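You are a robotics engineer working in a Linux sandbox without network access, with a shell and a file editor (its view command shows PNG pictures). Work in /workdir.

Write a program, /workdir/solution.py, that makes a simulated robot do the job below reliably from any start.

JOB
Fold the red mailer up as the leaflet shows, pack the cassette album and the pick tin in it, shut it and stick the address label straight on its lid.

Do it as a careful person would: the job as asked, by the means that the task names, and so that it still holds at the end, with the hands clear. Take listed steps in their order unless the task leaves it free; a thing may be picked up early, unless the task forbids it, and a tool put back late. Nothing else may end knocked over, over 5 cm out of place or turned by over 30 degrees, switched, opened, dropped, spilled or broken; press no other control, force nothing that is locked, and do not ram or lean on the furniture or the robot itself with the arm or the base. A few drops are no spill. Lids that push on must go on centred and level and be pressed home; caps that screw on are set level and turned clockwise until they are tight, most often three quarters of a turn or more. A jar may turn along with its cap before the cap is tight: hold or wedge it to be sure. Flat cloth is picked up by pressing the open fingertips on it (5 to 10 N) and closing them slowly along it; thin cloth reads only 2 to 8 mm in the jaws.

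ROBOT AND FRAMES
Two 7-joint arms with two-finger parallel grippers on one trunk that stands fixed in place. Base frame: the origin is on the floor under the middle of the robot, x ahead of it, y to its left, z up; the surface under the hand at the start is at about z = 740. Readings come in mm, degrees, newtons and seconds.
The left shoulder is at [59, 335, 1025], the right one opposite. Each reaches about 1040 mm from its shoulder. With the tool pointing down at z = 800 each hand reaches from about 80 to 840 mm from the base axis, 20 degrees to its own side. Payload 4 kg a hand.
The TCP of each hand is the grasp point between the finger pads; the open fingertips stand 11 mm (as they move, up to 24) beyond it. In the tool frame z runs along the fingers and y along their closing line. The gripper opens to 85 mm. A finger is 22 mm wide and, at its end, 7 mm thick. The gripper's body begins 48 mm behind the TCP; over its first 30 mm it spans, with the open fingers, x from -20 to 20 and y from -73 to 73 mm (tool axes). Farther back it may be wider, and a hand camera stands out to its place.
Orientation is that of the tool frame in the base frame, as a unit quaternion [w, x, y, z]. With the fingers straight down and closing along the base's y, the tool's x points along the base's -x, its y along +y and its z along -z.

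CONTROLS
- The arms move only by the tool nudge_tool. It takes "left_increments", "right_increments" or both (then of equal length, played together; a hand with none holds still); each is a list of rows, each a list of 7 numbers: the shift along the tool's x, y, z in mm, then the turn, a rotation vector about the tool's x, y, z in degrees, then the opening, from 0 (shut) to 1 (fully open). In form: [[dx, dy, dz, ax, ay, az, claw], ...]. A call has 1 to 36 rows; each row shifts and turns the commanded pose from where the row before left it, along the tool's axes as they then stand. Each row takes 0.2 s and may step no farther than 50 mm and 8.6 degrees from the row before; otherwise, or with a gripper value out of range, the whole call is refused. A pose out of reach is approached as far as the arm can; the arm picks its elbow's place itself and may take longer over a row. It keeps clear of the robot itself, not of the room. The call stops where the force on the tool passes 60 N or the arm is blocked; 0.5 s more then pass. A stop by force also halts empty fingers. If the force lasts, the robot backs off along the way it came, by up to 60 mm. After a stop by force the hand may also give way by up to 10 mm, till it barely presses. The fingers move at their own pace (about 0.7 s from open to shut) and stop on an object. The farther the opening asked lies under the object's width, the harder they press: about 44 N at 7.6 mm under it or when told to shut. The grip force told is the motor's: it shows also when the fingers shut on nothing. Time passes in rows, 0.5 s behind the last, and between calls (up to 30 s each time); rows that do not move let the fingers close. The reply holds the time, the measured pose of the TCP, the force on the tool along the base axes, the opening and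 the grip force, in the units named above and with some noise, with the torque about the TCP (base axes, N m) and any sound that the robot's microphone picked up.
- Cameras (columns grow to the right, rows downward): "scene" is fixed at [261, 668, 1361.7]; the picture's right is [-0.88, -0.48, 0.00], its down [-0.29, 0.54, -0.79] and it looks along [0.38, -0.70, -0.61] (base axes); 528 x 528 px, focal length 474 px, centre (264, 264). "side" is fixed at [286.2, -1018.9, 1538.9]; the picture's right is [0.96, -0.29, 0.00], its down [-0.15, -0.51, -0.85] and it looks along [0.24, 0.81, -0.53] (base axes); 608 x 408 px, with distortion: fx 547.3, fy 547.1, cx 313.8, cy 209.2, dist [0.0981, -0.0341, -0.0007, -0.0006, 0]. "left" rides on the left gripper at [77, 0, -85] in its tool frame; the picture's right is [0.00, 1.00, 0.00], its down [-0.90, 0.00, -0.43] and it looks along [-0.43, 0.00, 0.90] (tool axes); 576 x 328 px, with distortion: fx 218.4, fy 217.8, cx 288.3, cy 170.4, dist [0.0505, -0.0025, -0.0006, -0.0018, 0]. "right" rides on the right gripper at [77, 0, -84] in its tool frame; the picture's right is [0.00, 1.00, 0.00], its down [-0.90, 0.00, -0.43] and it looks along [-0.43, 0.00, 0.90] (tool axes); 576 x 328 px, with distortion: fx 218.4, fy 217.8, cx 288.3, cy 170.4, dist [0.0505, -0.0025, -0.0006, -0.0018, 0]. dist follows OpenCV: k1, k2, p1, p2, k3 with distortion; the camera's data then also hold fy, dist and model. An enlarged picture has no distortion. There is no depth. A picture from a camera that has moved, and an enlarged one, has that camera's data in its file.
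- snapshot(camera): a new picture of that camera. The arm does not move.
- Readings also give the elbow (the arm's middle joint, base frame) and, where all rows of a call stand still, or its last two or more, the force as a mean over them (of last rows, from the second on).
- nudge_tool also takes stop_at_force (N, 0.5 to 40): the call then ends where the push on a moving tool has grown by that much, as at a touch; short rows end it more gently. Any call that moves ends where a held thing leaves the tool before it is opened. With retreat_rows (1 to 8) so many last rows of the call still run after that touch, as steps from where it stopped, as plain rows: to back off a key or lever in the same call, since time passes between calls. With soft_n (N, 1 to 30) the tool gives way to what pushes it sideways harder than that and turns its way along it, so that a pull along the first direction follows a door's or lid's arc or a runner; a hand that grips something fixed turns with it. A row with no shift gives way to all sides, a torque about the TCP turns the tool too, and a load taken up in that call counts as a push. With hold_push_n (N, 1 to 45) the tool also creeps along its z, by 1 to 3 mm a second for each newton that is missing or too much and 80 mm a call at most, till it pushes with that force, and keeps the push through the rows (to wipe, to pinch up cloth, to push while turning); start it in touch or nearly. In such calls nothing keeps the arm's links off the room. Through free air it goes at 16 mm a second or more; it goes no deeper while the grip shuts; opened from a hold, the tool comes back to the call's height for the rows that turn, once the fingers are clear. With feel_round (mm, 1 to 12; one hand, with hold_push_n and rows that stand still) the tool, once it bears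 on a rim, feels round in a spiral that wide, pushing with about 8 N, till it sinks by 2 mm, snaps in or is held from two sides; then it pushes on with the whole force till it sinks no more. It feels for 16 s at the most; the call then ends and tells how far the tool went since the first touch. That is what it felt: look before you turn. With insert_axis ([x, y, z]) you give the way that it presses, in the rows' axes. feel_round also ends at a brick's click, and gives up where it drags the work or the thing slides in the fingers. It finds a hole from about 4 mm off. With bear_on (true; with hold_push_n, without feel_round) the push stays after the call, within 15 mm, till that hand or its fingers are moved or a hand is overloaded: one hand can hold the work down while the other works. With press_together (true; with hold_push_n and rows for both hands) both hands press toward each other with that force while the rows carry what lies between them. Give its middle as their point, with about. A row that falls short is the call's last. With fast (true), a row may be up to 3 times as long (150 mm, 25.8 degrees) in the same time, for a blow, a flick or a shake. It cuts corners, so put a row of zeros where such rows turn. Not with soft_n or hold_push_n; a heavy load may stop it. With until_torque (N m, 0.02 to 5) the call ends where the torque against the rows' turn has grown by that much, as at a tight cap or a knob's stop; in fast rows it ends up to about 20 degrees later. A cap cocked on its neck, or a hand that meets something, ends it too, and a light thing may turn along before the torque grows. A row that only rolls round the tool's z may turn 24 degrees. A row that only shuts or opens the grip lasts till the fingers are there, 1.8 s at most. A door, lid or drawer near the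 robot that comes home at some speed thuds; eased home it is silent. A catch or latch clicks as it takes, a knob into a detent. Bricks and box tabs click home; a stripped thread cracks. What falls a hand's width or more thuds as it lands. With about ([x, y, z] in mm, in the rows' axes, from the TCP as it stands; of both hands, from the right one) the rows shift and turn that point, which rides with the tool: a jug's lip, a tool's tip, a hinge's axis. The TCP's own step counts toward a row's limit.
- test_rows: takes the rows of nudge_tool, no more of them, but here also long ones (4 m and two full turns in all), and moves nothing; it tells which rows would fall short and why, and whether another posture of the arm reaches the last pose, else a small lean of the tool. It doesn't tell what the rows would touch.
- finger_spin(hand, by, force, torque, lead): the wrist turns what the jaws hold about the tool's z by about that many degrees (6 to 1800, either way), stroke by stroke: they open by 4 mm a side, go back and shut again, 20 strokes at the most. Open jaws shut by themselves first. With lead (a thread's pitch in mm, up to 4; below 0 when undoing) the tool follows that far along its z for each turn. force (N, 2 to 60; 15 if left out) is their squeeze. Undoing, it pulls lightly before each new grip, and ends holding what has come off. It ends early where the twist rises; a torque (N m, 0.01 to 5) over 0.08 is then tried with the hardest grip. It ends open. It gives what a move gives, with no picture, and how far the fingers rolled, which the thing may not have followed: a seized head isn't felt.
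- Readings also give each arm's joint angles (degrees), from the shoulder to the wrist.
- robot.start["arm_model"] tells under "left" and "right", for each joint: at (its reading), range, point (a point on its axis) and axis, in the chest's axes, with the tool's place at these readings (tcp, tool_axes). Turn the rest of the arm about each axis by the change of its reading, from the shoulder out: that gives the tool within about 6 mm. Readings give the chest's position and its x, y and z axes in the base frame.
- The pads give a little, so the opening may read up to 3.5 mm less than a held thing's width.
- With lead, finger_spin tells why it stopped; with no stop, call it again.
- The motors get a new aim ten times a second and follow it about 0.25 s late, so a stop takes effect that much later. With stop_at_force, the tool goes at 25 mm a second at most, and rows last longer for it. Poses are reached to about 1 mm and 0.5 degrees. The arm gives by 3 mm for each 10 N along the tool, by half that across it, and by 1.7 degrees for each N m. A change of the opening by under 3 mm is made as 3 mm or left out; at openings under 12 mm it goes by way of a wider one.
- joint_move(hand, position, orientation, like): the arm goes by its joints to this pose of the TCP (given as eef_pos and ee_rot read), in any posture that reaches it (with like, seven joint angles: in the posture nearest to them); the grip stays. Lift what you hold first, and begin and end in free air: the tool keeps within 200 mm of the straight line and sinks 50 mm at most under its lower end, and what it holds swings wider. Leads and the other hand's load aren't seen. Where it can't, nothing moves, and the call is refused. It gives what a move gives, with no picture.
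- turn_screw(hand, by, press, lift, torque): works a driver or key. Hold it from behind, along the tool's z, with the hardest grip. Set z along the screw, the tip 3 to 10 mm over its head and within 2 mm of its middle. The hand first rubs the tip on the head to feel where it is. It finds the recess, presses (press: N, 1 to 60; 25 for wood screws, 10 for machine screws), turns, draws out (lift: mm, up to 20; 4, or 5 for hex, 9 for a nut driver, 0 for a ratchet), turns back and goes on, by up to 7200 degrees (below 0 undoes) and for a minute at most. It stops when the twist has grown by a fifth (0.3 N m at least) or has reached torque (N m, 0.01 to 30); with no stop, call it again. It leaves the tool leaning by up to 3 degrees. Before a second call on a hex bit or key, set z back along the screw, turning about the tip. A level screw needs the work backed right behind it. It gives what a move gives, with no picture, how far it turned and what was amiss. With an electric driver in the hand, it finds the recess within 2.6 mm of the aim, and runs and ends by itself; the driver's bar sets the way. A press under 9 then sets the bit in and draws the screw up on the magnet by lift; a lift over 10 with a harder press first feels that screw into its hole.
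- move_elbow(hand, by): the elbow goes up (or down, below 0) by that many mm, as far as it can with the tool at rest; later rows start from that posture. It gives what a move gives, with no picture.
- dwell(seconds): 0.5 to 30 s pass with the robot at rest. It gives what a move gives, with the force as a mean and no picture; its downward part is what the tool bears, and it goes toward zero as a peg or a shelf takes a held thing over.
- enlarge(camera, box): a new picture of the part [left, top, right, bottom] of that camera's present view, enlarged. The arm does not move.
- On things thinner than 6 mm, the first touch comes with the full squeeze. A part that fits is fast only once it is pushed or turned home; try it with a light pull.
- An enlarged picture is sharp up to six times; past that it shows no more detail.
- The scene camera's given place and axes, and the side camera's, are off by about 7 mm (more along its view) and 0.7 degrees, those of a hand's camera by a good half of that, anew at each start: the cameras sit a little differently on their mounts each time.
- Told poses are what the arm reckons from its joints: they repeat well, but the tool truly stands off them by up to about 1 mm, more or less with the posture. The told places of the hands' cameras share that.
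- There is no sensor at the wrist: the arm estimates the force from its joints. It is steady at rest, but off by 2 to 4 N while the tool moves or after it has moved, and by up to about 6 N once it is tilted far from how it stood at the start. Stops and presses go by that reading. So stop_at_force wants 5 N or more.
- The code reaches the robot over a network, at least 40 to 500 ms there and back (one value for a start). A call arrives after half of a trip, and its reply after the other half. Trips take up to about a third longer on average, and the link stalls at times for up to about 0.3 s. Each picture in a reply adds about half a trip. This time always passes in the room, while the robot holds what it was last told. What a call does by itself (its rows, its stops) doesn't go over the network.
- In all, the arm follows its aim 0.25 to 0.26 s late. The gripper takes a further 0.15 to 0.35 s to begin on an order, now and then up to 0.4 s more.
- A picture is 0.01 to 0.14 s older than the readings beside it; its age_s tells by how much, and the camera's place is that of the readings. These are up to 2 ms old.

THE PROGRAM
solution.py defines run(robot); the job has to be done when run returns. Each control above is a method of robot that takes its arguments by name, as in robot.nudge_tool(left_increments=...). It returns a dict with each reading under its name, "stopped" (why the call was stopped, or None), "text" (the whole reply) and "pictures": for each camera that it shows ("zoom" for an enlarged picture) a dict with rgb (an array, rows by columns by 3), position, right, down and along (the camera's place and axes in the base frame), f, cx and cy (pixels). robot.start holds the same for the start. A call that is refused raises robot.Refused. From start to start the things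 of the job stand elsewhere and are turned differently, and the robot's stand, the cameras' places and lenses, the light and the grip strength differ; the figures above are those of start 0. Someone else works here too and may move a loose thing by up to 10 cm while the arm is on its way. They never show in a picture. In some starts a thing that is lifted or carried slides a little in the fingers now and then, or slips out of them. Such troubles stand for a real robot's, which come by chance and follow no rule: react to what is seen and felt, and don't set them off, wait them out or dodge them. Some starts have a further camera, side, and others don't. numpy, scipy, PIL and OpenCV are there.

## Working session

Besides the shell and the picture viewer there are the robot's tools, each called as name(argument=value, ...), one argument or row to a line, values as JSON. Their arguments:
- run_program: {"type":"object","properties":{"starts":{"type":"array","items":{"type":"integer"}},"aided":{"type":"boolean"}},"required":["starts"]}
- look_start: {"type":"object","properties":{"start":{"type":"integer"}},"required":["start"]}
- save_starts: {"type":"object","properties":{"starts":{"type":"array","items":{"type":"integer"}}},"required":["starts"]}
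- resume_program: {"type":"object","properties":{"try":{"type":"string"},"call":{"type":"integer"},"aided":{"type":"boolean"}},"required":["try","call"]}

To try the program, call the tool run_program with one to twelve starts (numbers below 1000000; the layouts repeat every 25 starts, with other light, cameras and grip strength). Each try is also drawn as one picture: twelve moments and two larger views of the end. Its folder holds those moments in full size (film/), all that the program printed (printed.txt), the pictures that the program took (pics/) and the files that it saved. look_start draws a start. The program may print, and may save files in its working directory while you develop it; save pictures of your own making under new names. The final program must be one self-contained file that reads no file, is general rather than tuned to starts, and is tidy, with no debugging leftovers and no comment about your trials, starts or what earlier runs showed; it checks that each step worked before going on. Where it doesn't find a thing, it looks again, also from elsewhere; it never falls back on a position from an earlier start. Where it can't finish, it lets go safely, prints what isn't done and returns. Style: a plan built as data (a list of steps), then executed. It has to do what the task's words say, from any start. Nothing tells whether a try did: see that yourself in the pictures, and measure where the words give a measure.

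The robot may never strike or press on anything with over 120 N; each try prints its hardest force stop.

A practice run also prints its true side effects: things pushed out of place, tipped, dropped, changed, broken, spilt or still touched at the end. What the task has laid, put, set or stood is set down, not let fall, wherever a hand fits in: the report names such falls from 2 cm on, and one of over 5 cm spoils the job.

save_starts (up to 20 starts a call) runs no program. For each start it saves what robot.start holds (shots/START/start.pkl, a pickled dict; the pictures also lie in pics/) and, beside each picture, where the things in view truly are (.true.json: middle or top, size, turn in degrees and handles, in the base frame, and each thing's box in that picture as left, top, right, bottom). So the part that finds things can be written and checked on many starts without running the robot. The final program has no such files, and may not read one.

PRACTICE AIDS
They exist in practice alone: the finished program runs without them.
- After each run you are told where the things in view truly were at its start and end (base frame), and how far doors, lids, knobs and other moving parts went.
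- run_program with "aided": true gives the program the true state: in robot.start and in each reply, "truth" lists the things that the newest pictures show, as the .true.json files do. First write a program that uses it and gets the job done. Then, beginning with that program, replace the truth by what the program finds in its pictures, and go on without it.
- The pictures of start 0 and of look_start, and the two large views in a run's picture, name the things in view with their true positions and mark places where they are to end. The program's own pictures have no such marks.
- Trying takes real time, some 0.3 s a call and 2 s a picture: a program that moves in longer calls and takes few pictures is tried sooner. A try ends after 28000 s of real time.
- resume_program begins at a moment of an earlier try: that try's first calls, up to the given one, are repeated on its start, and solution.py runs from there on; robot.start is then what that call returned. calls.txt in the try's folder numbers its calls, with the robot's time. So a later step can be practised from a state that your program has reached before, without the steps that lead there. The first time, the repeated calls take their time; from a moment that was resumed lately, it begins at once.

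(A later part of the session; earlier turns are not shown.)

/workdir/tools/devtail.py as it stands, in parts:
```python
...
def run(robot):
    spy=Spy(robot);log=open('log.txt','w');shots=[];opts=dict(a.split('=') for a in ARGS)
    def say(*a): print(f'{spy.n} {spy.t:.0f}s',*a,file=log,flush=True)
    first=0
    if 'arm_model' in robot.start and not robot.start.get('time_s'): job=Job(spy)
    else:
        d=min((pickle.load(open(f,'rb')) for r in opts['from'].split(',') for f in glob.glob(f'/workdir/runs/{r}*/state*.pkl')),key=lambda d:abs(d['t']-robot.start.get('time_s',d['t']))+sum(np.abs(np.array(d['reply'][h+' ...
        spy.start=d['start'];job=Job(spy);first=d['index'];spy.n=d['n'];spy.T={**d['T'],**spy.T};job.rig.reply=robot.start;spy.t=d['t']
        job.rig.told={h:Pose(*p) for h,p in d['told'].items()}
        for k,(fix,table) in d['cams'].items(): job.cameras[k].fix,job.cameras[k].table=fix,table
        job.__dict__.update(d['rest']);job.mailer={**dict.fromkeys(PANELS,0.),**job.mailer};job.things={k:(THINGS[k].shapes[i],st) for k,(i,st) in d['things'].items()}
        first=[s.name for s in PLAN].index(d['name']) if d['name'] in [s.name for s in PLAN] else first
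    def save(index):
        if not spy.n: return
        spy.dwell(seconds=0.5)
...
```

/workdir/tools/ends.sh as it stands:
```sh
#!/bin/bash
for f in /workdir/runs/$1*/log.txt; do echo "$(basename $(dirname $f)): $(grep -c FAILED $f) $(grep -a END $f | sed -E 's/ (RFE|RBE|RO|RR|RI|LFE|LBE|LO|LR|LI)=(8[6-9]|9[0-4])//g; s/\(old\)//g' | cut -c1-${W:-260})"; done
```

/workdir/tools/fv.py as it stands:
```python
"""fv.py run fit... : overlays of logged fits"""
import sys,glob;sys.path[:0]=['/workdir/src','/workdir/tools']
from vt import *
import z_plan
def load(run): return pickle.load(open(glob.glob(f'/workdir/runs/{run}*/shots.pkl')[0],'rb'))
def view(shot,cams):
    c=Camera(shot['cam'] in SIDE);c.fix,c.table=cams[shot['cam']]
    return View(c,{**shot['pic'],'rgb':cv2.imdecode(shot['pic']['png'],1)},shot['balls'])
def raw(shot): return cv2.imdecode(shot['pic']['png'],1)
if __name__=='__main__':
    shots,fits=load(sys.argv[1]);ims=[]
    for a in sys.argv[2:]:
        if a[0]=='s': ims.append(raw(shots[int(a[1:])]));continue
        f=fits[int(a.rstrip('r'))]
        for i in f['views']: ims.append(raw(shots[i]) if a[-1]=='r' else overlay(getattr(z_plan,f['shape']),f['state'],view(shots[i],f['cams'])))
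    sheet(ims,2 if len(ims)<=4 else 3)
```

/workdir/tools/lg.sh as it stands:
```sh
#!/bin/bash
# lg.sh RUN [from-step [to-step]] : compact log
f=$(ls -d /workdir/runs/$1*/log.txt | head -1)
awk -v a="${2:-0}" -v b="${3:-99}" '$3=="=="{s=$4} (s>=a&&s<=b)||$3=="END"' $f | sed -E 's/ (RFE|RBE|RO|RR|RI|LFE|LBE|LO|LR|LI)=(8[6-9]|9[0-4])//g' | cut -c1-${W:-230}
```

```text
truly, parts that move: red mailer right front ear turns from 90 (shut) to 0 (open) degrees: -0 at the start, -28.5 to 154.9 on the way, 89.4 at the end; red mailer front wall turns from 90 (shut) to 0 (open) degrees: 0 at the start, 0 to 146.9 on the way, 87.2 at the end; red mailer right wall top turns from 90 (shut) to 0 (open) degrees: 0 at the start, 0 to 94 on the way, 88.7 at the end; red mailer right outer wall turns from 90 (shut) to 0 (open) degrees: -0 at the start, -0 to 90.5 on the way, 89.4 at the end; red mailer right inner wall turns from 90 (shut) to 0 (open) degrees: 0 at the start, 0 to 108.9 on the way, 90.5 at the end; red mailer left inner wall turns from 90 (shut) to 0 (open) degrees: 0 at the start, 0 to 109.3 on the way, 89.6 at the end; red mailer left front ear turns from 90 (shut) to 0 (open) degrees: -0 at the start, -28.5 to 162.5 on the way, 89.4 at the end; red mailer left wall top turns from 90 (shut) to 0 (open) degrees: 0 at the start, 0 to 92.2 on the way, 89.6 at the end
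failed at 13 lay the cassette flat: the cassette does not lie down 636s real 812s

start 3: the program ran to its end; ended at 689 s after 276 calls; force stops 0; side effects: none; picture: runs/079_start3/film.png
truly, at the start (base frame, mm): red mailer middle [609.0, 116.0, 741.0], turned -94.0 degrees; cassette album middle [772.0, 279.0, 774.0], turned -93.0 degrees; red mailer inside top [613.0, 116.0, 743.0], turned -94.0 degrees; pick tin middle [660.0, 362.0, 750.0], turned -70.0 degrees; address label middle [655.0, -332.0, 816.0], turned -78.0 degrees; red mailer left front ear middle [539.0, 230.0, 742.0], turned to -0.0 degrees (shut 90.0, open 0.0); red mailer left wall top middle [619.0, 259.0, 742.0], turned to 0.0 degrees (shut 90.0, open 0.0); red mailer left inner wall middle [621.0, 287.0, 742.0], turned to 0.0 degrees (shut 90.0, open 0.0); red mailer left outer wall middle [617.0, 230.0, 742.0], turned to 0.0 degrees (shut 90.0, open 0.0); red mailer front wall middle [530.0, 122.0, 741.0], turned to -0.0 degrees (shut 90.0, open 0.0); red mailer right front ear middle [524.0, 13.0, 741.0], turned to 0.0 degrees (shut 90.0, open 0.0); red mailer left back ear middle [695.0, 219.0, 741.0], turned to 0.0 degrees (shut 90.0, open 0.0); red mailer right inner wall middle [598.0, -55.0, 742.0], turned to 0.0 degrees (shut 90.0, open 0.0); red mailer right wall top middle [600.0, -26.0, 742.0], turned to 0.0 degrees (shut 90.0, open 0.0); red mailer right outer wall middle [602.0, 2.0, 741.0], turned to 0.0 degrees (shut 90.0, open 0.0); red mailer back wall middle [689.0, 111.0, 741.0], turned to -0.0 degrees (shut 90.0, open 0.0)
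truly, at the end (base frame, mm): red mailer middle [609.0, -10.0, 741.0], turned -90.0 degrees; cassette album middle [772.0, 279.0, 774.0], turned -93.0 degrees; red mailer inside top [613.0, -10.0, 743.0], turned -90.0 degrees; pick tin middle [660.0, 362.0, 750.0], turned -70.0 degrees; address label middle [655.0, -332.0, 816.0], turned -78.0 degrees; red mailer left lid wing middle [702.0, 85.0, 834.0], turned to 1.1 degrees (shut 90.0, open 0.0); red mailer left back ear middle [642.0, 75.0, 768.0], turned to 89.4 degrees (shut 90.0, open 0.0); red mailer left wall top middle [609.0, 75.0, 793.0], turned to 88.2 degrees (shut 90.0, open 0.0); red mailer tuck flap middle [749.0, -10.0, 890.0], turned to 0.0 degrees (shut 90.0, open 0.0); red mailer left outer wall middle [609.0, 79.0, 767.0], turned to 89.4 degrees (shut 90.0, open 0.0); red mailer left inner wall middle [609.0, 71.0, 768.0], turned to 91.0 degrees (shut 90.0, open 0.0); red mailer lid middle [702.0, -10.0, 833.0], turned to -33.1 degrees (shut 90.0, open 0.0); red mailer left front ear middle [577.0, 75.0, 767.0], turned to 89.4 degrees (shut 90.0, open 0.0); red mailer back wall middle [666.0, -10.0, 767.0], turned to 83.7 degrees (shut 90.0, open 0.0); red mailer right wall top middle [609.0, -95.0, 793.0], turned to 87.8 degrees (shut 90.0, open 0.0); red mailer right front ear middle [577.0, -95.0, 767.0], turned to 89.4 degrees (shut 90.0, open 0.0)
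truly, parts that move: red mailer left front ear turns from 90 (shut) to 0 (open) degrees: -0 at the start, -27.9 to 163.5 on the way, 89.4 at the end; red mailer left wall top turns from 90 (shut) to 0 (open) degrees: 0 at the start, 0 to 90.5 on the way, 88.2 at the end; red mailer left inner wall turns from 90 (shut) to 0 (open) degrees: 0 at the start, 0 to 108.9 on the way, 91 at the end; red mailer left outer wall turns from 90 (shut) to 0 (open) degrees: 0 at the start, 0 to 90.5 on the way, 89.4 at the end; red mailer front wall turns from 90 (shut) to 0 (open) degrees: -0 at the start, -0 to 146.7 on the way, 87 at the end; red mailer right front ear turns from 90 (shut) to 0 (open) degrees: 0 at the start, -27.9 to 155.1 on the way, 89.4 at the end; red mailer left back ear turns from 90 (shut) to 0 (open) degrees: 0 at the start, -0.5 to 161.3 on the way, 89.4 at the end; red mailer right inner wall turns from 90 (shut) to 0 (open) degrees: 0 at the start, 0 to 109.6 on the way, 91.4 at the end
failed at 13 lay the cassette flat: the cassette does not lie down 689s real 824s

start 4: the program ran to its end; ended at 245 s after 103 calls; force stops 0; side effects: order box is still touched; picture: runs/079_start4/film.png
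truly, at the start (base frame, mm): red mailer middle [626.0, 10.0, 741.0], turned -79.0 degrees; cassette album middle [750.0, 226.0, 774.0], turned -54.0 degrees; red mailer inside top [630.0, 11.0, 743.0], turned -79.0 degrees; pick tin middle [609.0, 302.0, 750.0], turned -83.0 degrees; address label middle [727.0, -303.0, 816.0], turned -95.0 degrees; red mailer left inner wall middle [594.0, 178.0, 741.0], turned to 0.0 degrees (shut 90.0, open 0.0); red mailer left front ear middle [529.0, 102.0, 741.0], turned to -0.0 degrees (shut 90.0, open 0.0); red mailer left wall top middle [599.0, 150.0, 741.0], turned to 0.0 degrees (shut 90.0, open 0.0); red mailer left outer wall middle [605.0, 122.0, 741.0], turned to -0.0 degrees (shut 90.0, open 0.0); red mailer left back ear middle [683.0, 131.0, 741.0], turned to 0.0 degrees (shut 90.0, open 0.0); red mailer front wall middle [549.0, -5.0, 741.0], turned to 0.0 degrees (shut 90.0, open 0.0); red mailer right front ear middle [570.0, -111.0, 741.0], turned to -0.0 degrees (shut 90.0, open 0.0); red mailer back wall middle [705.0, 25.0, 741.0], turned to -0.0 degrees (shut 90.0, open 0.0); red mailer left lid wing middle [764.0, 134.0, 741.0], turned to 0.0 degrees (shut 90.0, open 0.0); red mailer right wall top middle [653.0, -130.0, 741.0], turned to 0.0 degrees (shut 90.0, open 0.0); red mailer right outer wall middle [648.0, -102.0, 741.0], turned to -0.0 degrees (shut 90.0, open 0.0)
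truly, at the end (base frame, mm): red mailer middle [470.0, -69.0, 741.0], turned -90.0 degrees; cassette album middle [750.0, 226.0, 774.0], turned -54.0 degrees; red mailer inside top [474.0, -69.0, 743.0], turned -90.0 degrees; pick tin middle [609.0, 302.0, 750.0], turned -83.0 degrees; address label middle [727.0, -303.0, 816.0], turned -95.0 degrees; red mailer back wall middle [542.0, -69.0, 760.0], turned to 44.6 degrees (shut 90.0, open 0.0); red mailer front wall middle [415.0, -69.0, 767.0], turned to 87.1 degrees (shut 90.0, open 0.0); red mailer lid middle [595.0, -69.0, 817.0], turned to 4.7 degrees (shut 90.0, open 0.0); red mailer left back ear middle [541.0, 39.0, 758.0], turned to 0.0 degrees (shut 90.0, open 0.0); red mailer right back ear middle [542.0, -177.0, 758.0], turned to 0.0 degrees (shut 90.0, open 0.0); red mailer left outer wall middle [470.0, 45.0, 742.0], turned to 0.0 degrees (shut 90.0, open 0.0); red mailer right outer wall middle [471.0, -183.0, 742.0], turned to 0.5 degrees (shut 90.0, open 0.0); red mailer left front ear middle [409.0, 38.0, 765.0], turned to -14.3 degrees (shut 90.0, open 0.0); red mailer right front ear middle [410.0, -177.0, 765.0], turned to -14.3 degrees (shut 90.0, open 0.0); red mailer left wall top middle [470.0, 74.0, 742.0], turned to -0.0 degrees (shut 90.0, open 0.0); red mailer left lid wing middle [594.0, 26.0, 819.0], turned to 3.7 degrees (shut 90.0, open 0.0)
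truly, parts that move: red mailer left inner wall turns from 90 (shut) to 0 (open) degrees: 0 at the start, 0 to 0 on the way, -0 at the end; red mailer left front ear turns from 90 (shut) to 0 (open) degrees: -0 at the start, -30.1 to -0 on the way, -14.3 at the end; red mailer left wall top turns from 90 (shut) to 0 (open) degrees: 0 at the start, 0 to 0 on the way, -0 at the end; red mailer left outer wall turns from 90 (shut) to 0 (open) degrees: -0 at the start, -0 to 0.1 on the way, 0 at the end; red mailer left back ear turns from 90 (shut) to 0 (open) degrees: 0 at the start, 0 to 0 on the way, 0 at the end; red mailer front wall turns from 90 (shut) to 0 (open) degrees: 0 at the start, 0 to 147.2 on the way, 87.1 at the end; red mailer right front ear turns from 90 (shut) to 0 (open) degrees: -0 at the start, -30.1 to -0 on the way, -14.3 at the end; red mailer back wall turns from 90 (shut) to 0 (open) degrees: -0 at the start, -2.4 to 85.9 on the way, 44.6 at the end
failed at 3 raise the back wall: the back wall does not stay up 245s real 291s

start 5: the program ran to its end; ended at 251 s after 102 calls; force stops 0; side effects: none; picture: runs/079_start5/film.png
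truly, at the start (base frame, mm): red mailer middle [637.0, -169.0, 741.0], turned -76.0 degrees; cassette album middle [853.0, 137.0, 774.0], turned -51.0 degrees; red mailer inside top [641.0, -168.0, 743.0], turned -76.0 degrees; pick tin middle [598.0, 176.0, 750.0], turned -96.0 degrees; address label middle [745.0, -376.0, 816.0], turned -109.0 degrees; red mailer right front ear middle [587.0, -293.0, 741.0], turned to -0.0 degrees (shut 90.0, open 0.0); red mailer right inner wall middle [678.0, -335.0, 741.0], turned to 0.0 degrees (shut 90.0, open 0.0); red mailer right wall top middle [672.0, -307.0, 741.0], turned to 0.0 degrees (shut 90.0, open 0.0); red mailer right outer wall middle [665.0, -279.0, 741.0], turned to -0.0 degrees (shut 90.0, open 0.0); red mailer front wall middle [560.0, -188.0, 741.0], turned to 0.0 degrees (shut 90.0, open 0.0); red mailer left inner wall middle [596.0, -2.0, 741.0], turned to 0.0 degrees (shut 90.0, open 0.0); red mailer left wall top middle [603.0, -30.0, 741.0], turned to 0.0 degrees (shut 90.0, open 0.0); red mailer left front ear middle [535.0, -82.0, 741.0], turned to -0.0 degrees (shut 90.0, open 0.0); red mailer left outer wall middle [610.0, -58.0, 741.0], turned to -0.0 degrees (shut 90.0, open 0.0); red mailer right back ear middle [739.0, -255.0, 741.0], turned to 0.0 degrees (shut 90.0, open 0.0); label feeder middle [795.0, -393.0, 777.0], turned -109.0 degrees
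truly, at the end (base frame, mm): red mailer middle [548.0, -102.0, 742.0], turned -100.0 degrees; cassette album middle [853.0, 137.0, 774.0], turned -51.0 degrees; red mailer inside top [552.0, -103.0, 743.0], turned -100.0 degrees; pick tin middle [598.0, 176.0, 750.0], turned -96.0 degrees; address label middle [745.0, -376.0, 816.0], turned -109.0 degrees; red mailer left outer wall middle [569.0, 10.0, 742.0], turned to 0.0 degrees (shut 90.0, open 0.0); red mailer right outer wall middle [528.0, -214.0, 742.0], turned to 0.0 degrees (shut 90.0, open 0.0); red mailer left wall top middle [574.0, 39.0, 742.0], turned to -0.0 degrees (shut 90.0, open 0.0); red mailer right wall top middle [523.0, -242.0, 742.0], turned to -0.0 degrees (shut 90.0, open 0.0); red mailer right back ear middle [606.0, -223.0, 742.0], turned to -0.0 degrees (shut 90.0, open 0.0); red mailer left inner wall middle [579.0, 66.0, 742.0], turned to -0.0 degrees (shut 90.0, open 0.0); red mailer left front ear middle [491.0, 19.0, 742.0], turned to 0.0 degrees (shut 90.0, open 0.0); red mailer right inner wall middle [517.0, -270.0, 742.0], turned to -0.0 degrees (shut 90.0, open 0.0); red mailer left back ear middle [645.0, -9.0, 742.0], turned to 0.0 degrees (shut 90.0, open 0.0); red mailer right front ear middle [452.0, -194.0, 742.0], turned to -0.0 degrees (shut 90.0, open 0.0); red mailer back wall middle [627.0, -116.0, 742.0], turned to 0.1 degrees (shut 90.0, open 0.0)
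truly, parts that move: red mailer right front ear turns from 90 (shut) to 0 (open) degrees: -0 at the start, -0 to -0 on the way, -0 at the end; red mailer right inner wall turns from 90 (shut) to 0 (open) degrees: 0 at the start, 0 to 0 on the way, -0 at the end; red mailer right wall top turns from 90 (shut) to 0 (open) degrees: 0 at the start, 0 to 0 on the way, -0 at the end; red mailer right outer wall turns from 90 (shut) to 0 (open) degrees: -0 at the start, -0 to 0.1 on the way, 0 at the end; red mailer front wall turns from 90 (shut) to 0 (open) degrees: 0 at the start, 0 to 0.1 on the way, 0.1 at the end; red mailer left inner wall turns from 90 (shut) to 0 (open) degrees: 0 at the start, 0 to 0 on the way, -0 at the end; red mailer left wall top turns from 90 (shut) to 0 (open) degrees: 0 at the start, 0 to 0 on the way, -0 at the end; red mailer left front ear turns from 90 (shut) to 0 (open) degrees: -0 at the start, -0 to -0 on the way, 0 at the end
failed at 1 bring the blank to the table's edge: the blank does not come to the table's edge 251s real 210s

start 6: the program ran to its end; ended at 140 s after 88 calls; force stops 0; side effects: none; picture: runs/079_start6/film.png
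truly, at the start (base frame, mm): red mailer middle [622.0, 0.0, 741.0], turned -103.0 degrees; cassette album middle [755.0, 170.0, 774.0], turned -77.0 degrees; red mailer inside top [626.0, -1.0, 743.0], turned -103.0 degrees; pick tin middle [731.0, 318.0, 750.0], turned -82.0 degrees; address label middle [770.0, -359.0, 816.0], turned -112.0 degrees; red mailer right inner wall middle [585.0, -167.0, 741.0], turned to 0.0 degrees (shut 90.0, open 0.0); red mailer right front ear middle [522.0, -89.0, 741.0], turned to -0.0 degrees (shut 90.0, open 0.0); red mailer right wall top middle [591.0, -140.0, 741.0], turned to 0.0 degrees (shut 90.0, open 0.0); red mailer right outer wall middle [597.0, -112.0, 741.0], turned to -0.0 degrees (shut 90.0, open 0.0); red mailer left front ear middle [570.0, 122.0, 741.0], turned to -0.0 degrees (shut 90.0, open 0.0); red mailer left inner wall middle [660.0, 167.0, 741.0], turned to 0.0 degrees (shut 90.0, open 0.0); red mailer right back ear middle [675.0, -123.0, 741.0], turned to 0.0 degrees (shut 90.0, open 0.0); red mailer left wall top middle [654.0, 139.0, 741.0], turned to 0.0 degrees (shut 90.0, open 0.0); red mailer left outer wall middle [647.0, 111.0, 741.0], turned to -0.0 degrees (shut 90.0, open 0.0); red mailer front wall middle [545.0, 17.0, 741.0], turned to -0.0 degrees (shut 90.0, open 0.0); red mailer back wall middle [700.0, -18.0, 741.0], turned to -0.0 degrees (shut 90.0, open 0.0)
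truly, at the end (base frame, mm): red mailer middle [543.0, -10.0, 742.0], turned -92.0 degrees; cassette album middle [755.0, 170.0, 774.0], turned -77.0 degrees; red mailer inside top [547.0, -10.0, 743.0], turned -92.0 degrees; pick tin middle [731.0, 318.0, 750.0], turned -82.0 degrees; address label middle [770.0, -359.0, 816.0], turned -112.0 degrees; red mailer left outer wall middle [547.0, 104.0, 742.0], turned to 0.0 degrees (shut 90.0, open 0.0); red mailer right outer wall middle [539.0, -124.0, 742.0], turned to 0.1 degrees (shut 90.0, open 0.0); red mailer left wall top middle [548.0, 133.0, 742.0], turned to -0.0 degrees (shut 90.0, open 0.0); red mailer right wall top middle [538.0, -153.0, 742.0], turned to -0.0 degrees (shut 90.0, open 0.0); red mailer left inner wall middle [548.0, 161.0, 742.0], turned to -0.0 degrees (shut 90.0, open 0.0); red mailer right inner wall middle [537.0, -181.0, 742.0], turned to -0.0 degrees (shut 90.0, open 0.0); red mailer right back ear middle [617.0, -121.0, 742.0], turned to 0.0 degrees (shut 90.0, open 0.0); red mailer left back ear middle [624.0, 96.0, 742.0], turned to 0.0 degrees (shut 90.0, open 0.0); red mailer left front ear middle [468.0, 101.0, 742.0], turned to 0.0 degrees (shut 90.0, open 0.0); red mailer right front ear middle [461.0, -115.0, 742.0], turned to 0.0 degrees (shut 90.0, open 0.0); red mailer back wall middle [622.0, -13.0, 742.0], turned to -0.0 degrees (shut 90.0, open 0.0)
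truly, parts that move: red mailer right inner wall turns from 90 (shut) to 0 (open) degrees: 0 at the start, 0 to 0 on the way, -0 at the end; red mailer right front ear turns from 90 (shut) to 0 (open) degrees: -0 at the start, -0 to -0 on the way, 0 at the end; red mailer right wall top turns from 90 (shut) to 0 (open) degrees: 0 at the start, 0 to 0 on the way, -0 at the end; red mailer right outer wall turns from 90 (shut) to 0 (open) degrees: -0 at the start, -0 to 0.1 on the way, 0.1 at the end; red mailer left front ear turns from 90 (shut) to 0 (open) degrees: -0 at the start, -0 to -0 on the way, 0 at the end; red mailer left inner wall turns from 90 (shut) to 0 (open) degrees: 0 at the start, 0 to 0 on the way, -0 at the end; red mailer right back ear turns from 90 (shut) to 0 (open) degrees: 0 at the start, 0 to 0 on the way, 0 at the end; red mailer left wall top turns from 90 (shut) to 0 (open) degrees: 0 at the start, 0 to 0 on the way, -0 at the end
failed at 1 bring the blank to the table's edge: the blank does not come to the table's edge 140s real 148s

start 7: the program ran to its end; ended at 719 s after 303 calls; force stops 0; side effects: none; picture: runs/079_start7/film.png
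truly, at the start (base frame, mm): red mailer middle [593.0, 71.0, 741.0], turned -92.0 degrees; cassette album middle [747.0, 345.0, 774.0], turned -52.0 degrees; red mailer inside top [597.0, 70.0, 743.0], turned -92.0 degrees; pick tin middle [593.0, 347.0, 750.0], turned -89.0 degrees; address label middle [722.0, -218.0, 816.0], turned -103.0 degrees; red mailer right inner wall middle [588.0, -101.0, 741.0], turned to 0.0 degrees (shut 90.0, open 0.0); red mailer right wall top middle [589.0, -72.0, 741.0], turned to 0.0 degrees (shut 90.0, open 0.0); red mailer right front ear middle [512.0, -35.0, 741.0], turned to -0.0 degrees (shut 90.0, open 0.0); red mailer right outer wall middle [590.0, -43.0, 741.0], turned to -0.0 degrees (shut 90.0, open 0.0); red mailer right back ear middle [668.0, -40.0, 741.0], turned to 0.0 degrees (shut 90.0, open 0.0); red mailer front wall middle [514.0, 73.0, 741.0], turned to 0.0 degrees (shut 90.0, open 0.0); red mailer back wall middle [672.0, 68.0, 741.0], turned to -0.0 degrees (shut 90.0, open 0.0); red mailer right lid wing middle [749.0, -29.0, 741.0], turned to 0.0 degrees (shut 90.0, open 0.0); label feeder middle [774.0, -230.0, 777.0], turned -103.0 degrees; red mailer left front ear middle [518.0, 181.0, 741.0], turned to -0.0 degrees (shut 90.0, open 0.0); red mailer left inner wall middle [598.0, 242.0, 741.0], turned to 0.0 degrees (shut 90.0, open 0.0)
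truly, at the end (base frame, mm): red mailer middle [558.0, -11.0, 741.0], turned -90.0 degrees; cassette album middle [747.0, 345.0, 774.0], turned -52.0 degrees; red mailer inside top [562.0, -11.0, 743.0], turned -90.0 degrees; pick tin middle [593.0, 347.0, 750.0], turned -89.0 degrees; address label middle [722.0, -218.0, 816.0], turned -103.0 degrees; red mailer left lid wing middle [652.0, 84.0, 833.0], turned to 1.1 degrees (shut 90.0, open 0.0); red mailer left back ear middle [591.0, 74.0, 768.0], turned to 89.4 degrees (shut 90.0, open 0.0); red mailer left wall top middle [558.0, 74.0, 793.0], turned to 87.5 degrees (shut 90.0, open 0.0); red mailer right wall top middle [557.0, -96.0, 793.0], turned to 86.6 degrees (shut 90.0, open 0.0); red mailer tuck flap middle [700.0, -11.0, 888.0], turned to 0.0 degrees (shut 90.0, open 0.0); red mailer left outer wall middle [558.0, 78.0, 767.0], turned to 89.4 degrees (shut 90.0, open 0.0); red mailer right lid wing middle [652.0, -106.0, 833.0], turned to 0.0 degrees (shut 90.0, open 0.0); red mailer right front ear middle [526.0, -96.0, 767.0], turned to 89.5 degrees (shut 90.0, open 0.0); red mailer left inner wall middle [558.0, 71.0, 768.0], turned to 91.7 degrees (shut 90.0, open 0.0); red mailer right outer wall middle [557.0, -99.0, 767.0], turned to 89.6 degrees (shut 90.0, open 0.0); red mailer right inner wall middle [557.0, -92.0, 768.0], turned to 92.6 degrees (shut 90.0, open 0.0)
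truly, parts that move: red mailer right inner wall turns from 90 (shut) to 0 (open) degrees: 0 at the start, 0 to 108.8 on the way, 92.6 at the end; red mailer right wall top turns from 90 (shut) to 0 (open) degrees: 0 at the start, 0 to 92.6 on the way, 86.6 at the end; red mailer right front ear turns from 90 (shut) to 0 (open) degrees: -0 at the start, -27.9 to 157.7 on the way, 89.5 at the end; red mailer right outer wall turns from 90 (shut) to 0 (open) degrees: -0 at the start, -0 to 90.5 on the way, 89.6 at the end; red mailer right back ear turns from 90 (shut) to 0 (open) degrees: 0 at the start, 0 to 164.1 on the way, 89.4 at the end; red mailer front wall turns from 90 (shut) to 0 (open) degrees: 0 at the start, 0 to 146.5 on the way, 87.1 at the end; red mailer back wall turns from 90 (shut) to 0 (open) degrees: -0 at the start, -2.3 to 94 on the way, 83.6 at the end; red mailer right lid wing turns from 90 (shut) to 0 (open) degrees: 0 at the start, 0 to 0 on the way, 0 at the end
failed at 13 lay the cassette flat: the cassette does not lie down 719s real 886s

start 9: the program ran to its end; ended at 910 s after 381 calls; force stops 0; side effects: order label is still touched; picture: runs/079_start9/film.png
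truly, at the start (base frame, mm): red mailer middle [621.0, 7.0, 741.0], turned -89.0 degrees; cassette album middle [808.0, 332.0, 774.0], turned -58.0 degrees; red mailer inside top [625.0, 7.0, 743.0], turned -89.0 degrees; pick tin middle [569.0, 314.0, 750.0], turned -96.0 degrees; address label middle [719.0, -250.0, 816.0], turned -104.0 degrees; red mailer left front ear middle [541.0, 114.0, 741.0], turned to -0.0 degrees (shut 90.0, open 0.0); red mailer left inner wall middle [617.0, 178.0, 741.0], turned to 0.0 degrees (shut 90.0, open 0.0); red mailer right front ear middle [546.0, -103.0, 741.0], turned to -0.0 degrees (shut 90.0, open 0.0); red mailer left wall top middle [618.0, 150.0, 741.0], turned to 0.0 degrees (shut 90.0, open 0.0); red mailer left outer wall middle [619.0, 121.0, 741.0], turned to -0.0 degrees (shut 90.0, open 0.0); red mailer right inner wall middle [626.0, -164.0, 741.0], turned to 0.0 degrees (shut 90.0, open 0.0); red mailer right wall top middle [625.0, -135.0, 741.0], turned to 0.0 degrees (shut 90.0, open 0.0); red mailer front wall middle [542.0, 5.0, 741.0], turned to 0.0 degrees (shut 90.0, open 0.0); red mailer right outer wall middle [624.0, -107.0, 741.0], turned to -0.0 degrees (shut 90.0, open 0.0); red mailer left back ear middle [697.0, 118.0, 741.0], turned to 0.0 degrees (shut 90.0, open 0.0); red mailer right back ear middle [702.0, -99.0, 741.0], turned to 0.0 degrees (shut 90.0, open 0.0)
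truly, at the end (base frame, mm): red mailer middle [562.0, 133.0, 741.0], turned -68.0 degrees; cassette album middle [552.0, 121.0, 751.0], turned -66.0 degrees; red mailer inside top [566.0, 134.0, 743.0], turned -68.0 degrees; pick tin middle [544.0, 119.0, 770.0], turned -68.0 degrees; address label middle [523.0, 83.0, 862.0], turned -67.0 degrees; red mailer tuck flap middle [540.0, 123.0, 878.0], turned to 51.0 degrees (shut 90.0, open 0.0); red mailer right front ear middle [565.0, 42.0, 767.0], turned to 89.4 degrees (shut 90.0, open 0.0); red mailer right lid wing middle [604.0, 64.0, 825.0], turned to 82.4 degrees (shut 90.0, open 0.0); red mailer right wall top middle [594.0, 54.0, 792.0], turned to 93.7 degrees (shut 90.0, open 0.0); red mailer right inner wall middle [593.0, 57.0, 767.0], turned to 85.5 degrees (shut 90.0, open 0.0); red mailer right outer wall middle [596.0, 51.0, 767.0], turned to 89.4 degrees (shut 90.0, open 0.0); red mailer front wall middle [511.0, 112.0, 767.0], turned to 86.4 degrees (shut 90.0, open 0.0); red mailer lid middle [588.0, 143.0, 835.0], turned to 40.8 degrees (shut 90.0, open 0.0); red mailer left lid wing middle [547.0, 205.0, 825.0], turned to 103.3 degrees (shut 90.0, open 0.0); red mailer back wall middle [615.0, 154.0, 767.0], turned to 85.0 degrees (shut 90.0, open 0.0); red mailer left wall top middle [530.0, 212.0, 792.0], turned to 94.0 degrees (shut 90.0, open 0.0)
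truly, parts that move: red mailer left front ear turns from 90 (shut) to 0 (open) degrees: -0 at the start, -26.8 to 162.7 on the way, 89.4 at the end; red mailer left inner wall turns from 90 (shut) to 0 (open) degrees: 0 at the start, 0 to 109.2 on the way, 85.2 at the end; red mailer right front ear turns from 90 (shut) to 0 (open) degrees: -0 at the start, -26.8 to 157.6 on the way, 89.4 at the end; red mailer left wall top turns from 90 (shut) to 0 (open) degrees: 0 at the start, 0 to 95.2 on the way, 94 at the end; red mailer left outer wall turns from 90 (shut) to 0 (open) degrees: -0 at the start, -0 to 90.5 on the way, 89.4 at the end; red mailer right inner wall turns from 90 (shut) to 0 (open) degrees: 0 at the start, 0 to 108.3 on the way, 85.5 at the end; red mailer right wall top turns from 90 (shut) to 0 (open) degrees: 0 at the start, 0 to 95.8 on the way, 93.7 at the end; red mailer front wall turns from 90 (shut) to 0 (open) degrees: 0 at the start, 0 to 145.7 on the way, 86.4 at the end
failed at 21 stick the label on the lid: the label is not seen over the lid 910s real 1172s

start 10: the program ran to its end; ended at 598 s after 259 calls; force stops 0; side effects: none; picture: runs/079_start10/film.png
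truly, at the start (base frame, mm): red mailer middle [604.0, 15.0, 741.0], turned -90.0 degrees; cassette album middle [835.0, 283.0, 774.0], turned -95.0 degrees; red mailer inside top [608.0, 15.0, 743.0], turned -90.0 degrees; pick tin middle [761.0, 259.0, 750.0], turned -67.0 degrees; address label middle [787.0, -325.0, 816.0], turned -90.0 degrees; red mailer right front ear middle [526.0, -93.0, 741.0], turned to -0.0 degrees (shut 90.0, open 0.0); red mailer right wall top middle [604.0, -128.0, 741.0], turned to 0.0 degrees (shut 90.0, open 0.0); red mailer right inner wall middle [604.0, -156.0, 741.0], turned to 0.0 degrees (shut 90.0, open 0.0); red mailer right outer wall middle [604.0, -99.0, 741.0], turned to -0.0 degrees (shut 90.0, open 0.0); red mailer front wall middle [525.0, 15.0, 741.0], turned to 0.0 degrees (shut 90.0, open 0.0); red mailer right back ear middle [683.0, -93.0, 741.0], turned to 0.0 degrees (shut 90.0, open 0.0); red mailer back wall middle [684.0, 15.0, 741.0], turned to -0.0 degrees (shut 90.0, open 0.0); red mailer left front ear middle [526.0, 123.0, 741.0], turned to -0.0 degrees (shut 90.0, open 0.0); red mailer left inner wall middle [604.0, 186.0, 741.0], turned to 0.0 degrees (shut 90.0, open 0.0); red mailer left wall top middle [604.0, 158.0, 741.0], turned to 0.0 degrees (shut 90.0, open 0.0); red mailer right lid wing middle [763.0, -80.0, 741.0], turned to 0.0 degrees (shut 90.0, open 0.0)
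truly, at the end (base frame, mm): red mailer middle [558.0, -11.0, 741.0], turned -90.0 degrees; cassette album middle [835.0, 283.0, 774.0], turned -95.0 degrees; red mailer inside top [562.0, -11.0, 743.0], turned -90.0 degrees; pick tin middle [761.0, 259.0, 750.0], turned -67.0 degrees; address label middle [787.0, -325.0, 816.0], turned -90.0 degrees; red mailer left lid wing middle [652.0, 84.0, 834.0], turned to 3.4 degrees (shut 90.0, open 0.0); red mailer tuck flap middle [700.0, -12.0, 889.0], turned to -0.0 degrees (shut 90.0, open 0.0); red mailer left back ear middle [592.0, 74.0, 768.0], turned to 89.4 degrees (shut 90.0, open 0.0); red mailer lid middle [652.0, -12.0, 832.0], turned to -33.9 degrees (shut 90.0, open 0.0); leaflet middle [1024.0, 18.0, 873.0], turned -78.0 degrees; red mailer left wall top middle [559.0, 74.0, 793.0], turned to 89.4 degrees (shut 90.0, open 0.0); red mailer right wall top middle [558.0, -97.0, 793.0], turned to 88.2 degrees (shut 90.0, open 0.0); red mailer left outer wall middle [559.0, 77.0, 767.0], turned to 89.4 degrees (shut 90.0, open 0.0); red mailer right lid wing middle [652.0, -107.0, 833.0], turned to 0.0 degrees (shut 90.0, open 0.0); red mailer left inner wall middle [559.0, 70.0, 768.0], turned to 89.8 degrees (shut 90.0, open 0.0); red mailer right outer wall middle [558.0, -100.0, 767.0], turned to 89.5 degrees (shut 90.0, open 0.0)
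truly, parts that move: red mailer right front ear turns from 90 (shut) to 0 (open) degrees: -0 at the start, -27.9 to 156.3 on the way, 89.5 at the end; red mailer right wall top turns from 90 (shut) to 0 (open) degrees: 0 at the start, 0 to 92.9 on the way, 88.2 at the end; red mailer right inner wall turns from 90 (shut) to 0 (open) degrees: 0 at the start, 0 to 109.3 on the way, 91 at the end; red mailer right outer wall turns from 90 (shut) to 0 (open) degrees: -0 at the start, -0 to 90.6 on the way, 89.5 at the end; red mailer front wall turns from 90 (shut) to 0 (open) degrees: 0 at the start, 0 to 146.6 on the way, 87.1 at the end; red mailer right back ear turns from 90 (shut) to 0 (open) degrees: 0 at the start, 0 to 165.7 on the way, 89.4 at the end; red mailer back wall turns from 90 (shut) to 0 (open) degrees: -0 at the start, -1.9 to 94.3 on the way, 83.8 at the end; red mailer left front ear turns from 90 (shut) to 0 (open) degrees: -0 at the start, -27.9 to 163.2 on the way, 89.4 at the end
failed at 13 lay the cassette flat: the cassette does not lie down 598s real 793s
```

```bash
cd /workdir; tools/ends.sh 079
```

```text
079_start0: 1 90 161s END failed at 1 bring the blank to the table's edge: the blank does not come to the table's edge T(493,0,2)  cassette[771, 270, 774] y-23 t0 tin[542, 293, 750] y-15 t0 label[583, -301, 816] y-26 t0
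079_start1: 0 24 47s END failed at 0 find the things: it found no way there; nothing moved T(635,69,-2)  cassette[701, 368, 774] y-17 t0 tin[584, 322, 750] y8 t0 label[583, -342, 816] y22 t0
079_start10: 1 259 598s END failed at 13 lay the cassette flat: the cassette does not lie down T(558,-11,0) L=-34 LW=3 cassette[835, 283, 774] y-5 t0 tin[761, 259, 750] y23 t0 label[787, -325, 816] y0 t0
079_start2: 1 276 636s END failed at 13 lay the cassette flat: the cassette does not lie down T(558,-10,0) L=-34 cassette[828, 301, 774] y4 t0 tin[553, 328, 750] y4 t0 label[756, -213, 816] y-11 t0
079_start3: 1 276 689s END failed at 13 lay the cassette flat: the cassette does not lie down T(609,-10,0) BW=84 L=-33 cassette[772, 279, 774] y-3 t0 tin[660, 362, 750] y20 t0 label[655, -332, 816] y12 t0
079_start4: 1 103 245s END failed at 3 raise the back wall: the back wall does not stay up T(470,-69,0) FW=87 BW=45 L=5 LFE=-14 LW=4 RFE=-14 cassette[750, 226, 774] y36 t0 tin[609, 302, 750] y7 t0 label[727, -303, 816] y-5 t0
079_start5: 1 102 251s END failed at 1 bring the blank to the table's edge: the blank does not come to the table's edge T(548,-102,-10)  cassette[853, 137, 774] y39 t0 tin[598, 176, 750] y-6 t0 label[745, -376, 816] y-19 t0
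079_start6: 1 88 140s END failed at 1 bring the blank to the table's edge: the blank does not come to the table's edge T(543,-10,-2)  cassette[755, 170, 774] y13 t0 tin[731, 318, 750] y8 t0 label[770, -359, 816] y-22 t0
079_start7: 1 303 719s END failed at 13 lay the cassette flat: the cassette does not lie down T(558,-11,0) cassette[747, 345, 774] y38 t0 tin[593, 347, 750] y1 t0 label[722, -218, 816] y-13 t0
079_start9: 1 381 910s END failed at 21 stick the label on the lid: the label is not seen over the lid T(562,133,22) FW=86 BW=85 L=41 TF=51 LW=103 RW=82 cassette[552, 121, 751] y24 t90 tin[544, 119, 770] y22 t0 label[523, 83, 862] y23 t82
```

```bash
cd /workdir; for s in 0 5 6; do echo "--- $s"; W=150 tools/lg.sh 079_start$s/ 1 1 | grep -v "drag_blank:.* l\[" | head -24; done; echo; W=200 tools/lg.sh 079_start0/ 1 1 | grep "drag_blank:.* l\[" | head -10
```

```text
--- 0
--- 5
--- 6
ls: cannot access '/workdir/runs/079_start0/*/log.txt': No such file or directory
ls: cannot access '/workdir/runs/079_start5/*/log.txt': No such file or directory
ls: cannot access '/workdir/runs/079_start6/*/log.txt': No such file or directory
ls: cannot access '/workdir/runs/079_start0/*/log.txt': No such file or directory
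```

```bash
cd /workdir; W=170 tools/lg.sh 079_start1/ | tail -4; for s in 2 3 7 10; do echo "--- $s"; W=170 tools/lg.sh 079_start$s/ 13 13 | grep FIT | head -2; done; echo; W=190 tools/lg.sh 079_start4/ 1 3 | grep -v "drag_blank:.* l\["
```

```text
--- 2
--- 3
--- 7
--- 10
ls: cannot access '/workdir/runs/079_start1/*/log.txt': No such file or directory
ls: cannot access '/workdir/runs/079_start2/*/log.txt': No such file or directory
ls: cannot access '/workdir/runs/079_start3/*/log.txt': No such file or directory
ls: cannot access '/workdir/runs/079_start7/*/log.txt': No such file or directory
ls: cannot access '/workdir/runs/079_start10/*/log.txt': No such file or directory
ls: cannot access '/workdir/runs/079_start4/*/log.txt': No such file or directory
```

```bash
cd /workdir; cat > tools/lg.sh <<'E'
#!/bin/bash
# lg.sh RUN[.START] [from-step [to-step]] : compact log
r=${1/./_start}; f=/workdir/runs/$r/log.txt; [ -f $f ] || f=$(ls -d /workdir/runs/$r*/log.txt | head -1)
awk -v a="${2:-0}" -v b="${3:-99}" '$3=="=="{s=$4} (s>=a&&s<=b)' $f | sed -E 's/ (RFE|RBE|RO|RR|RI|LFE|LBE|LO|LR|LI)=(8[6-9]|9[0-4])//g; s/^([0-9]+) [0-9]+s /\1 /; s/, /,/g; s/[a-z_]+:([0-9]+)\//\1\//; s/ [0-9.]+s$//' | cut -c1-${W:-230}
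E
sed -i "s#glob.glob(f'/workdir/runs/{run}\*/shots.pkl')\[0\]#sorted(glob.glob(f'/workdir/runs/{run.replace(\".\",\"_start\")}*/shots.pkl'))[0]#" tools/fv.py
sed -i "s#glob.glob(f'/workdir/runs/{r}\*/state\*.pkl')#glob.glob(f'/workdir/runs/{r.replace(\".\",\"_start\")+(\"\" if \".\" in r else \"*\")}/state*.pkl')#" tools/devtail.py
for s in 0 5 6; do echo "--- $s"; W=150 tools/lg.sh 079.$s 1 1 | grep -v "drag_blank:.* l\[" | head -14; done; echo; W=200 tools/lg.sh 079.0 1 1 | grep "drag_blank:.* l\[" | head -10
```

```text
--- 0
38 == 1 bring the blank to the table's edge
42   FIT3 drag_blank:1003 MAILER x=627.5(-1.5) y=-0.8(-0.8) yaw=10.9(-0.1) m=0.98 n=624
46   FIT4 drag_blank:1009 MAILER x=627.1(-1.9) y=-1.4(-1.4) yaw=10.8(-0.2) m=0.92 n=646
55   FIT5 drag_blank:1003 MAILER x=495.2(-1.8) y=-0.5(-0.5) yaw=2.9(-0.1) m=0.97 n=662
59   FIT6 drag_blank:1009 MAILER x=495.8(-1.2) y=-0.7(-0.7) yaw=3.0(-0.0) m=0.88 n=652
68   FIT7 drag_blank:1003 MAILER x=492.8(-2.2) y=-0.3(-0.3) yaw=2.0(-0.0) m=0.97 n=638
72   FIT8 drag_blank:1009 MAILER x=492.9(-2.1) y=-1.4(-1.4) yaw=2.1(+0.1) m=0.90 n=654
81   FIT9 drag_blank:1003 MAILER x=491.8(-2.2) y=0.0(+0.0) yaw=1.8(-0.2) m=0.97 n=626
85   FIT10 drag_blank:1009 MAILER x=491.8(-2.2) y=-0.8(-0.8) yaw=1.8(-0.2) m=0.91 n=644
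90 FAILED the blank does not come to the table's edge ['drag_blank:1018']
90 END failed at 1 bring the blank to the table's edge: the blank does not come to the table's edge T(493,0,2)  cassette[771,270,774] y-23 t0 tin[542,
--- 5
50 == 1 bring the blank to the table's edge
54   FIT3 drag_blank:1003 MAILER x=636.2(-0.8) y=-168.3(+0.7) yaw=13.9(-0.1) m=0.99 n=601
58   FIT4 drag_blank:1009 MAILER x=635.6(-1.4) y=-168.5(+0.5) yaw=13.9(-0.1) m=0.98 n=652
67   FIT5 drag_blank:1003 MAILER x=546.1(-0.9) y=-105.9(+0.1) yaw=4.7(-0.3) m=0.99 n=622
71   FIT6 drag_blank:1009 MAILER x=545.7(-1.3) y=-106.1(-0.1) yaw=4.7(-0.3) m=0.97 n=653
80   FIT7 drag_blank:1003 MAILER x=542.5(-1.5) y=-102.1(-0.1) yaw=3.1(+0.1) m=0.99 n=601
84   FIT8 drag_blank:1009 MAILER x=542.0(-2.0) y=-102.4(-0.4) yaw=3.1(+0.1) m=0.95 n=652
93   FIT9 drag_blank:1003 MAILER x=547.1(-1.9) y=-101.8(+0.2) yaw=-10.6(+0.4) m=0.98 n=639
97   FIT10 drag_blank:1009 MAILER x=547.2(-1.8) y=-101.3(+0.7) yaw=-10.7(+0.3) m=0.96 n=651
102 FAILED the blank does not come to the table's edge ['drag_blank:1018']
102 END failed at 1 bring the blank to the table's edge: the blank does not come to the table's edge T(548,-102,-10)  cassette[853,137,774] y39 t0 tin
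--- 6
36 == 1 bring the blank to the table's edge
40   FIT3 drag_blank:1003 MAILER x=623.2(+1.2) y=-0.1(-0.1) yaw=-12.7(+0.3) m=0.99 n=615
44   FIT4 drag_blank:1009 MAILER x=622.3(+0.3) y=0.0(+0.0) yaw=-12.8(+0.2) m=0.96 n=668
53   FIT5 drag_blank:1003 MAILER x=546.8(+0.8) y=-8.1(-0.1) yaw=-3.2(-0.2) m=0.98 n=626
57   FIT6 drag_blank:1009 MAILER x=546.2(+0.2) y=-8.1(-0.1) yaw=-3.2(-0.2) m=0.96 n=655
66   FIT7 drag_blank:1003 MAILER x=544.6(+0.6) y=-8.6(+0.4) yaw=-2.6(-0.6) m=0.98 n=615
70   FIT8 drag_blank:1009 MAILER x=544.2(+0.2) y=-8.9(+0.1) yaw=-2.5(-0.5) m=0.96 n=662
79   FIT9 drag_blank:1003 MAILER x=543.7(+0.7) y=-9.1(-0.1) yaw=-2.2(-0.2) m=0.99 n=615
83   FIT10 drag_blank:1009 MAILER x=543.0(+0.0) y=-9.6(-0.6) yaw=-2.2(-0.2) m=0.94 n=658
88 FAILED the blank does not come to the table's edge ['drag_blank:1018']
88 END failed at 1 bring the blank to the table's edge: the blank does not come to the table's edge T(543,-10,-2)  cassette[755,170,774] y13 t0 tin[73

47 drag_blank:1011 l[10,50,18] F[0,1,-1] e1 g0.0 r[11,-50,19] F[-1,0,0] e1 g0.0 T(629,0,11)   
48 drag_blank:1012 l[10,50,5] F[-2,2,8] e6 g0.0 r[11,-50,4] F[-3,-1,9] e5 g0.0 T(629,0,11)   
49 drag_blank:1014 l[-112,74,5] F[4,0,8] e8 g0.0 r[-130,-26,4] F[5,-2,9] e7 g0.0 T(500,0,3)   
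50 drag_blank:1016 l[10,49,19] F[0,0,1] e1 g0.0 r[11,-50,19] F[0,0,0] e1 g0.0 T(497,0,3)   
51 drag_blank:1017 l[10,103,92] F[0,1,0] e1 g0.0 r[10,-103,92] F[0,-1,0] e0 g0.0 T(497,0,3)   
60 drag_blank:1011 l[10,50,18] F[2,1,0] e0 g0.0 r[11,-50,18] F[0,0,1] e1 g0.0 T(497,0,3)   
61 drag_blank:1012 l[10,50,4] F[-1,4,11] e5 g0.0 r[11,-49,4] F[-2,-4,10] e5 g0.0 T(497,0,3)   
62 drag_blank:1014 l[10,49,4] F[4,2,11] e6 g0.0 r[7,-49,4] F[5,-2,8] e7 g0.0 T(497,0,3)   
63 drag_blank:1016 l[10,50,19] F[2,1,0] e1 g0.0 r[11,-50,19] F[0,0,0] e1 g0.0 T(495,0,2)   
64 drag_blank:1017 l[10,103,92] F[1,1,2] e0 g0.0 r[11,-103,92] F[-2,1,1] e1 g0.0 T(495,0,2)   
```

```bash
cd /workdir; W=170 tools/lg.sh 079.1 | tail -4; for s in 2 3 7 10; do echo "--- $s"; W=170 tools/lg.sh 079.$s 13 13 | grep FIT | head -2; done; echo; W=190 tools/lg.sh 079.4 1 3 | grep -v "drag_blank:.* l\["
```

```text
1 survey:930 l[440,301,1050] F[-2,-2,0] e1 g85.3 r[439,-301,1050] F[0,1,-1] e1 g85.3 T(635,69,-2)   
11 swing left [-61,50,-111,102,-125,-77,-5] 
16 swing right [-62,39,-95,94,29,78,147] 
24 END failed at 0 find the things: it found no way there; nothing moved T(635,69,-2)  cassette[701,368,774] y-17 t0 tin[584,322,750] y8 t0 label[583,-342,816] y22 t0
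--- 2
226   FIT18 lay_cassette:1371 CASSETTE_STANDING x=829.1 y=300.7 yaw=4.8 m=0.98 n=173 cassette[828,301,774] y4 t0
228   FIT19 lay_cassette:1374 CASSETTE_STANDING x=829.1 y=300.7 yaw=4.8 m=0.00 n=70 cassette[828,301,774] y4 t0
--- 3
214   FIT18 lay_cassette:1371 CASSETTE_STANDING x=771.9 y=279.2 yaw=-2.2 m=0.97 n=173 cassette[772,279,774] y-3 t0
218   FIT19 lay_cassette:1374 CASSETTE_STANDING x=771.9 y=279.2 yaw=-2.2 m=0.00 n=0 cassette[772,279,774] y-3 t0
--- 7
241   FIT20 lay_cassette:1371 CASSETTE_STANDING x=748.4 y=345.6 yaw=37.5 m=0.98 n=172 cassette[747,345,774] y38 t0
245   FIT21 lay_cassette:1374 CASSETTE_STANDING x=748.4 y=345.6 yaw=37.5 m=0.00 n=13 cassette[747,345,774] y38 t0
--- 10
209   FIT16 lay_cassette:1371 CASSETTE_STANDING x=835.1 y=283.7 yaw=-4.8 m=0.98 n=174 cassette[835,283,774] y-5 t0
211   FIT17 lay_cassette:1374 CASSETTE_STANDING x=834.9 y=283.7 yaw=-4.9 m=0.01 n=72 cassette[835,283,774] y-5 t0

36 == 1 bring the blank to the table's edge
40   FIT3 drag_blank:1003 MAILER x=625.6(-0.4) y=10.7(+0.7) yaw=10.9(-0.1) m=0.99 n=588
44   FIT4 drag_blank:1009 MAILER x=625.1(-0.9) y=10.4(+0.4) yaw=10.9(-0.1) m=0.98 n=643
54   FIT5 drag_blank:1003 MAILER x=497.0(-1.0) y=-64.7(+0.3) yaw=0.1(+0.1) m=0.99 n=611
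58   FIT6 drag_blank:1009 MAILER x=496.6(-1.4) y=-65.1(-0.1) yaw=0.1(+0.1) m=0.98 n=644
67   FIT7 drag_blank:1003 MAILER x=491.2(-0.8) y=-69.0(+1.0) yaw=-0.3(-0.3) m=1.00 n=583
68 == 2 raise the front wall
71 raise_front_wall:1035 l[16,19,19] F[-1,-1,1] e2 g0.0 T(492,-70,0)   
72 raise_front_wall:1036 l[16,19,4] F[-5,5,21] e11 g0.0 T(493,-70,0)   
73 raise_front_wall:1037 r[-124,-18,-22] F[0,1,0] e1 g0.0 T(493,-70,0)   
74 raise_front_wall:1038 r[-25,-17,22] F[-12,-2,13] e7 g0.0 T(497,-72,1) FW=143 LFE=-17 RFE=-17  
76 raise_front_wall:1040 r[-110,-41,90] F[0,2,-1] e1 g0.0 T(497,-72,1) FW=88 LFE=-14 RFE=-14  
77 raise_front_wall:1041 l[16,22,19] F[-1,0,0] e1 g0.0 T(495,-71,1) FW=88 LFE=-14 RFE=-14  
78 raise_front_wall:1042 l[15,77,89] F[-1,0,0] e0 g0.0 T(495,-71,1) FW=88 LFE=-14 RFE=-14  
82 swing right [-68,61,-116,106,51,66,138] 
84   FIT8 raise_front_wall:1044 MAILER x=494.3(-0.7) y=-69.8(+1.2) yaw=1.0(+0.0) FW=91.2(+3.3) LFE=-14.8(-0.5) RFE=-14.3(+0.0) m=0.99 n=682
85 == 3 raise the back wall
87 swing left [-41,35,-15,112,116,-84,-86] 
90 raise_back_wall:1090 r[-35,0,8] F[0,2,1] e1 g0.0 T(495,-71,1) FW=88 LFE=-14 RFE=-14  
91 raise_back_wall:1091 r[-31,0,-11] F[-2,1,2] e1 g0.0 T(479,-70,1 z0 t41) FW=87 LFE=-14 RFE=-14  
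92 raise_back_wall:1092 l[128,91,115] F[-2,0,0] e1 g60.0 T(476,-70,1 z-3 t41) FW=87 LFE=-14 RFE=-14  
93 raise_back_wall:1093 l[128,91,116] F[-1,-2,2] e1 g3.2 T(472,-70,0 z-6 t40) FW=87 LFE=-14 LW=15 RFE=-14  
94 raise_back_wall:1096 r[6,0,19] F[0,1,4] e1 g0.0 T(471,-70,0 z-6 t37) FW=87 LFE=-14 LW=15 RFE=-14  
95 raise_back_wall:1097 l[132,92,86] F[-1,0,0] e1 g6.5 r[11,1,8] F[-6,-2,25] e11 g0.0 T(469,-70,0) FW=87 BW=31 L=10 LFE=-14 LW=13 RFE=-14  
96 raise_back_wall:1098 l[22,92,113] F[-3,-1,3] e1 g3.2 T(469,-70,0) FW=87 BW=86 L=15  
98 raise_back_wall:1100 l[117,91,99] F[-3,-1,1] e0 g6.1 T(470,-69,0) FW=87 BW=46 L=5 LFE=-14 LW=4 RFE=-14  
99 raise_back_wall:1101 l[104,170,109] F[-2,-2,2] e1 g45.6 T(470,-69,0) FW=87 BW=45 L=5 LFE=-14 LW=4 RFE=-14  
103   FIT9 raise_back_wall:1103 MAILER x=471.1(+1.1) y=-68.8(+0.2) yaw=0.5(+0.5) FW=86.9(-0.2) BW=47.3(+2.7) L=2.4(-2.3) LW=5.2(+1.5) m=0.93 n=506
103 FAILED the back wall does not stay up ['raise_back_wall:1105']
103 END failed at 3 raise the back wall: the back wall does not stay up T(470,-69,0) FW=87 BW=45 L=5 LFE=-14 LW=4 RFE=-14 cassette[750,226,774] y36 t0 tin[609,302,750] y7 t0 label[727,-303,8
```

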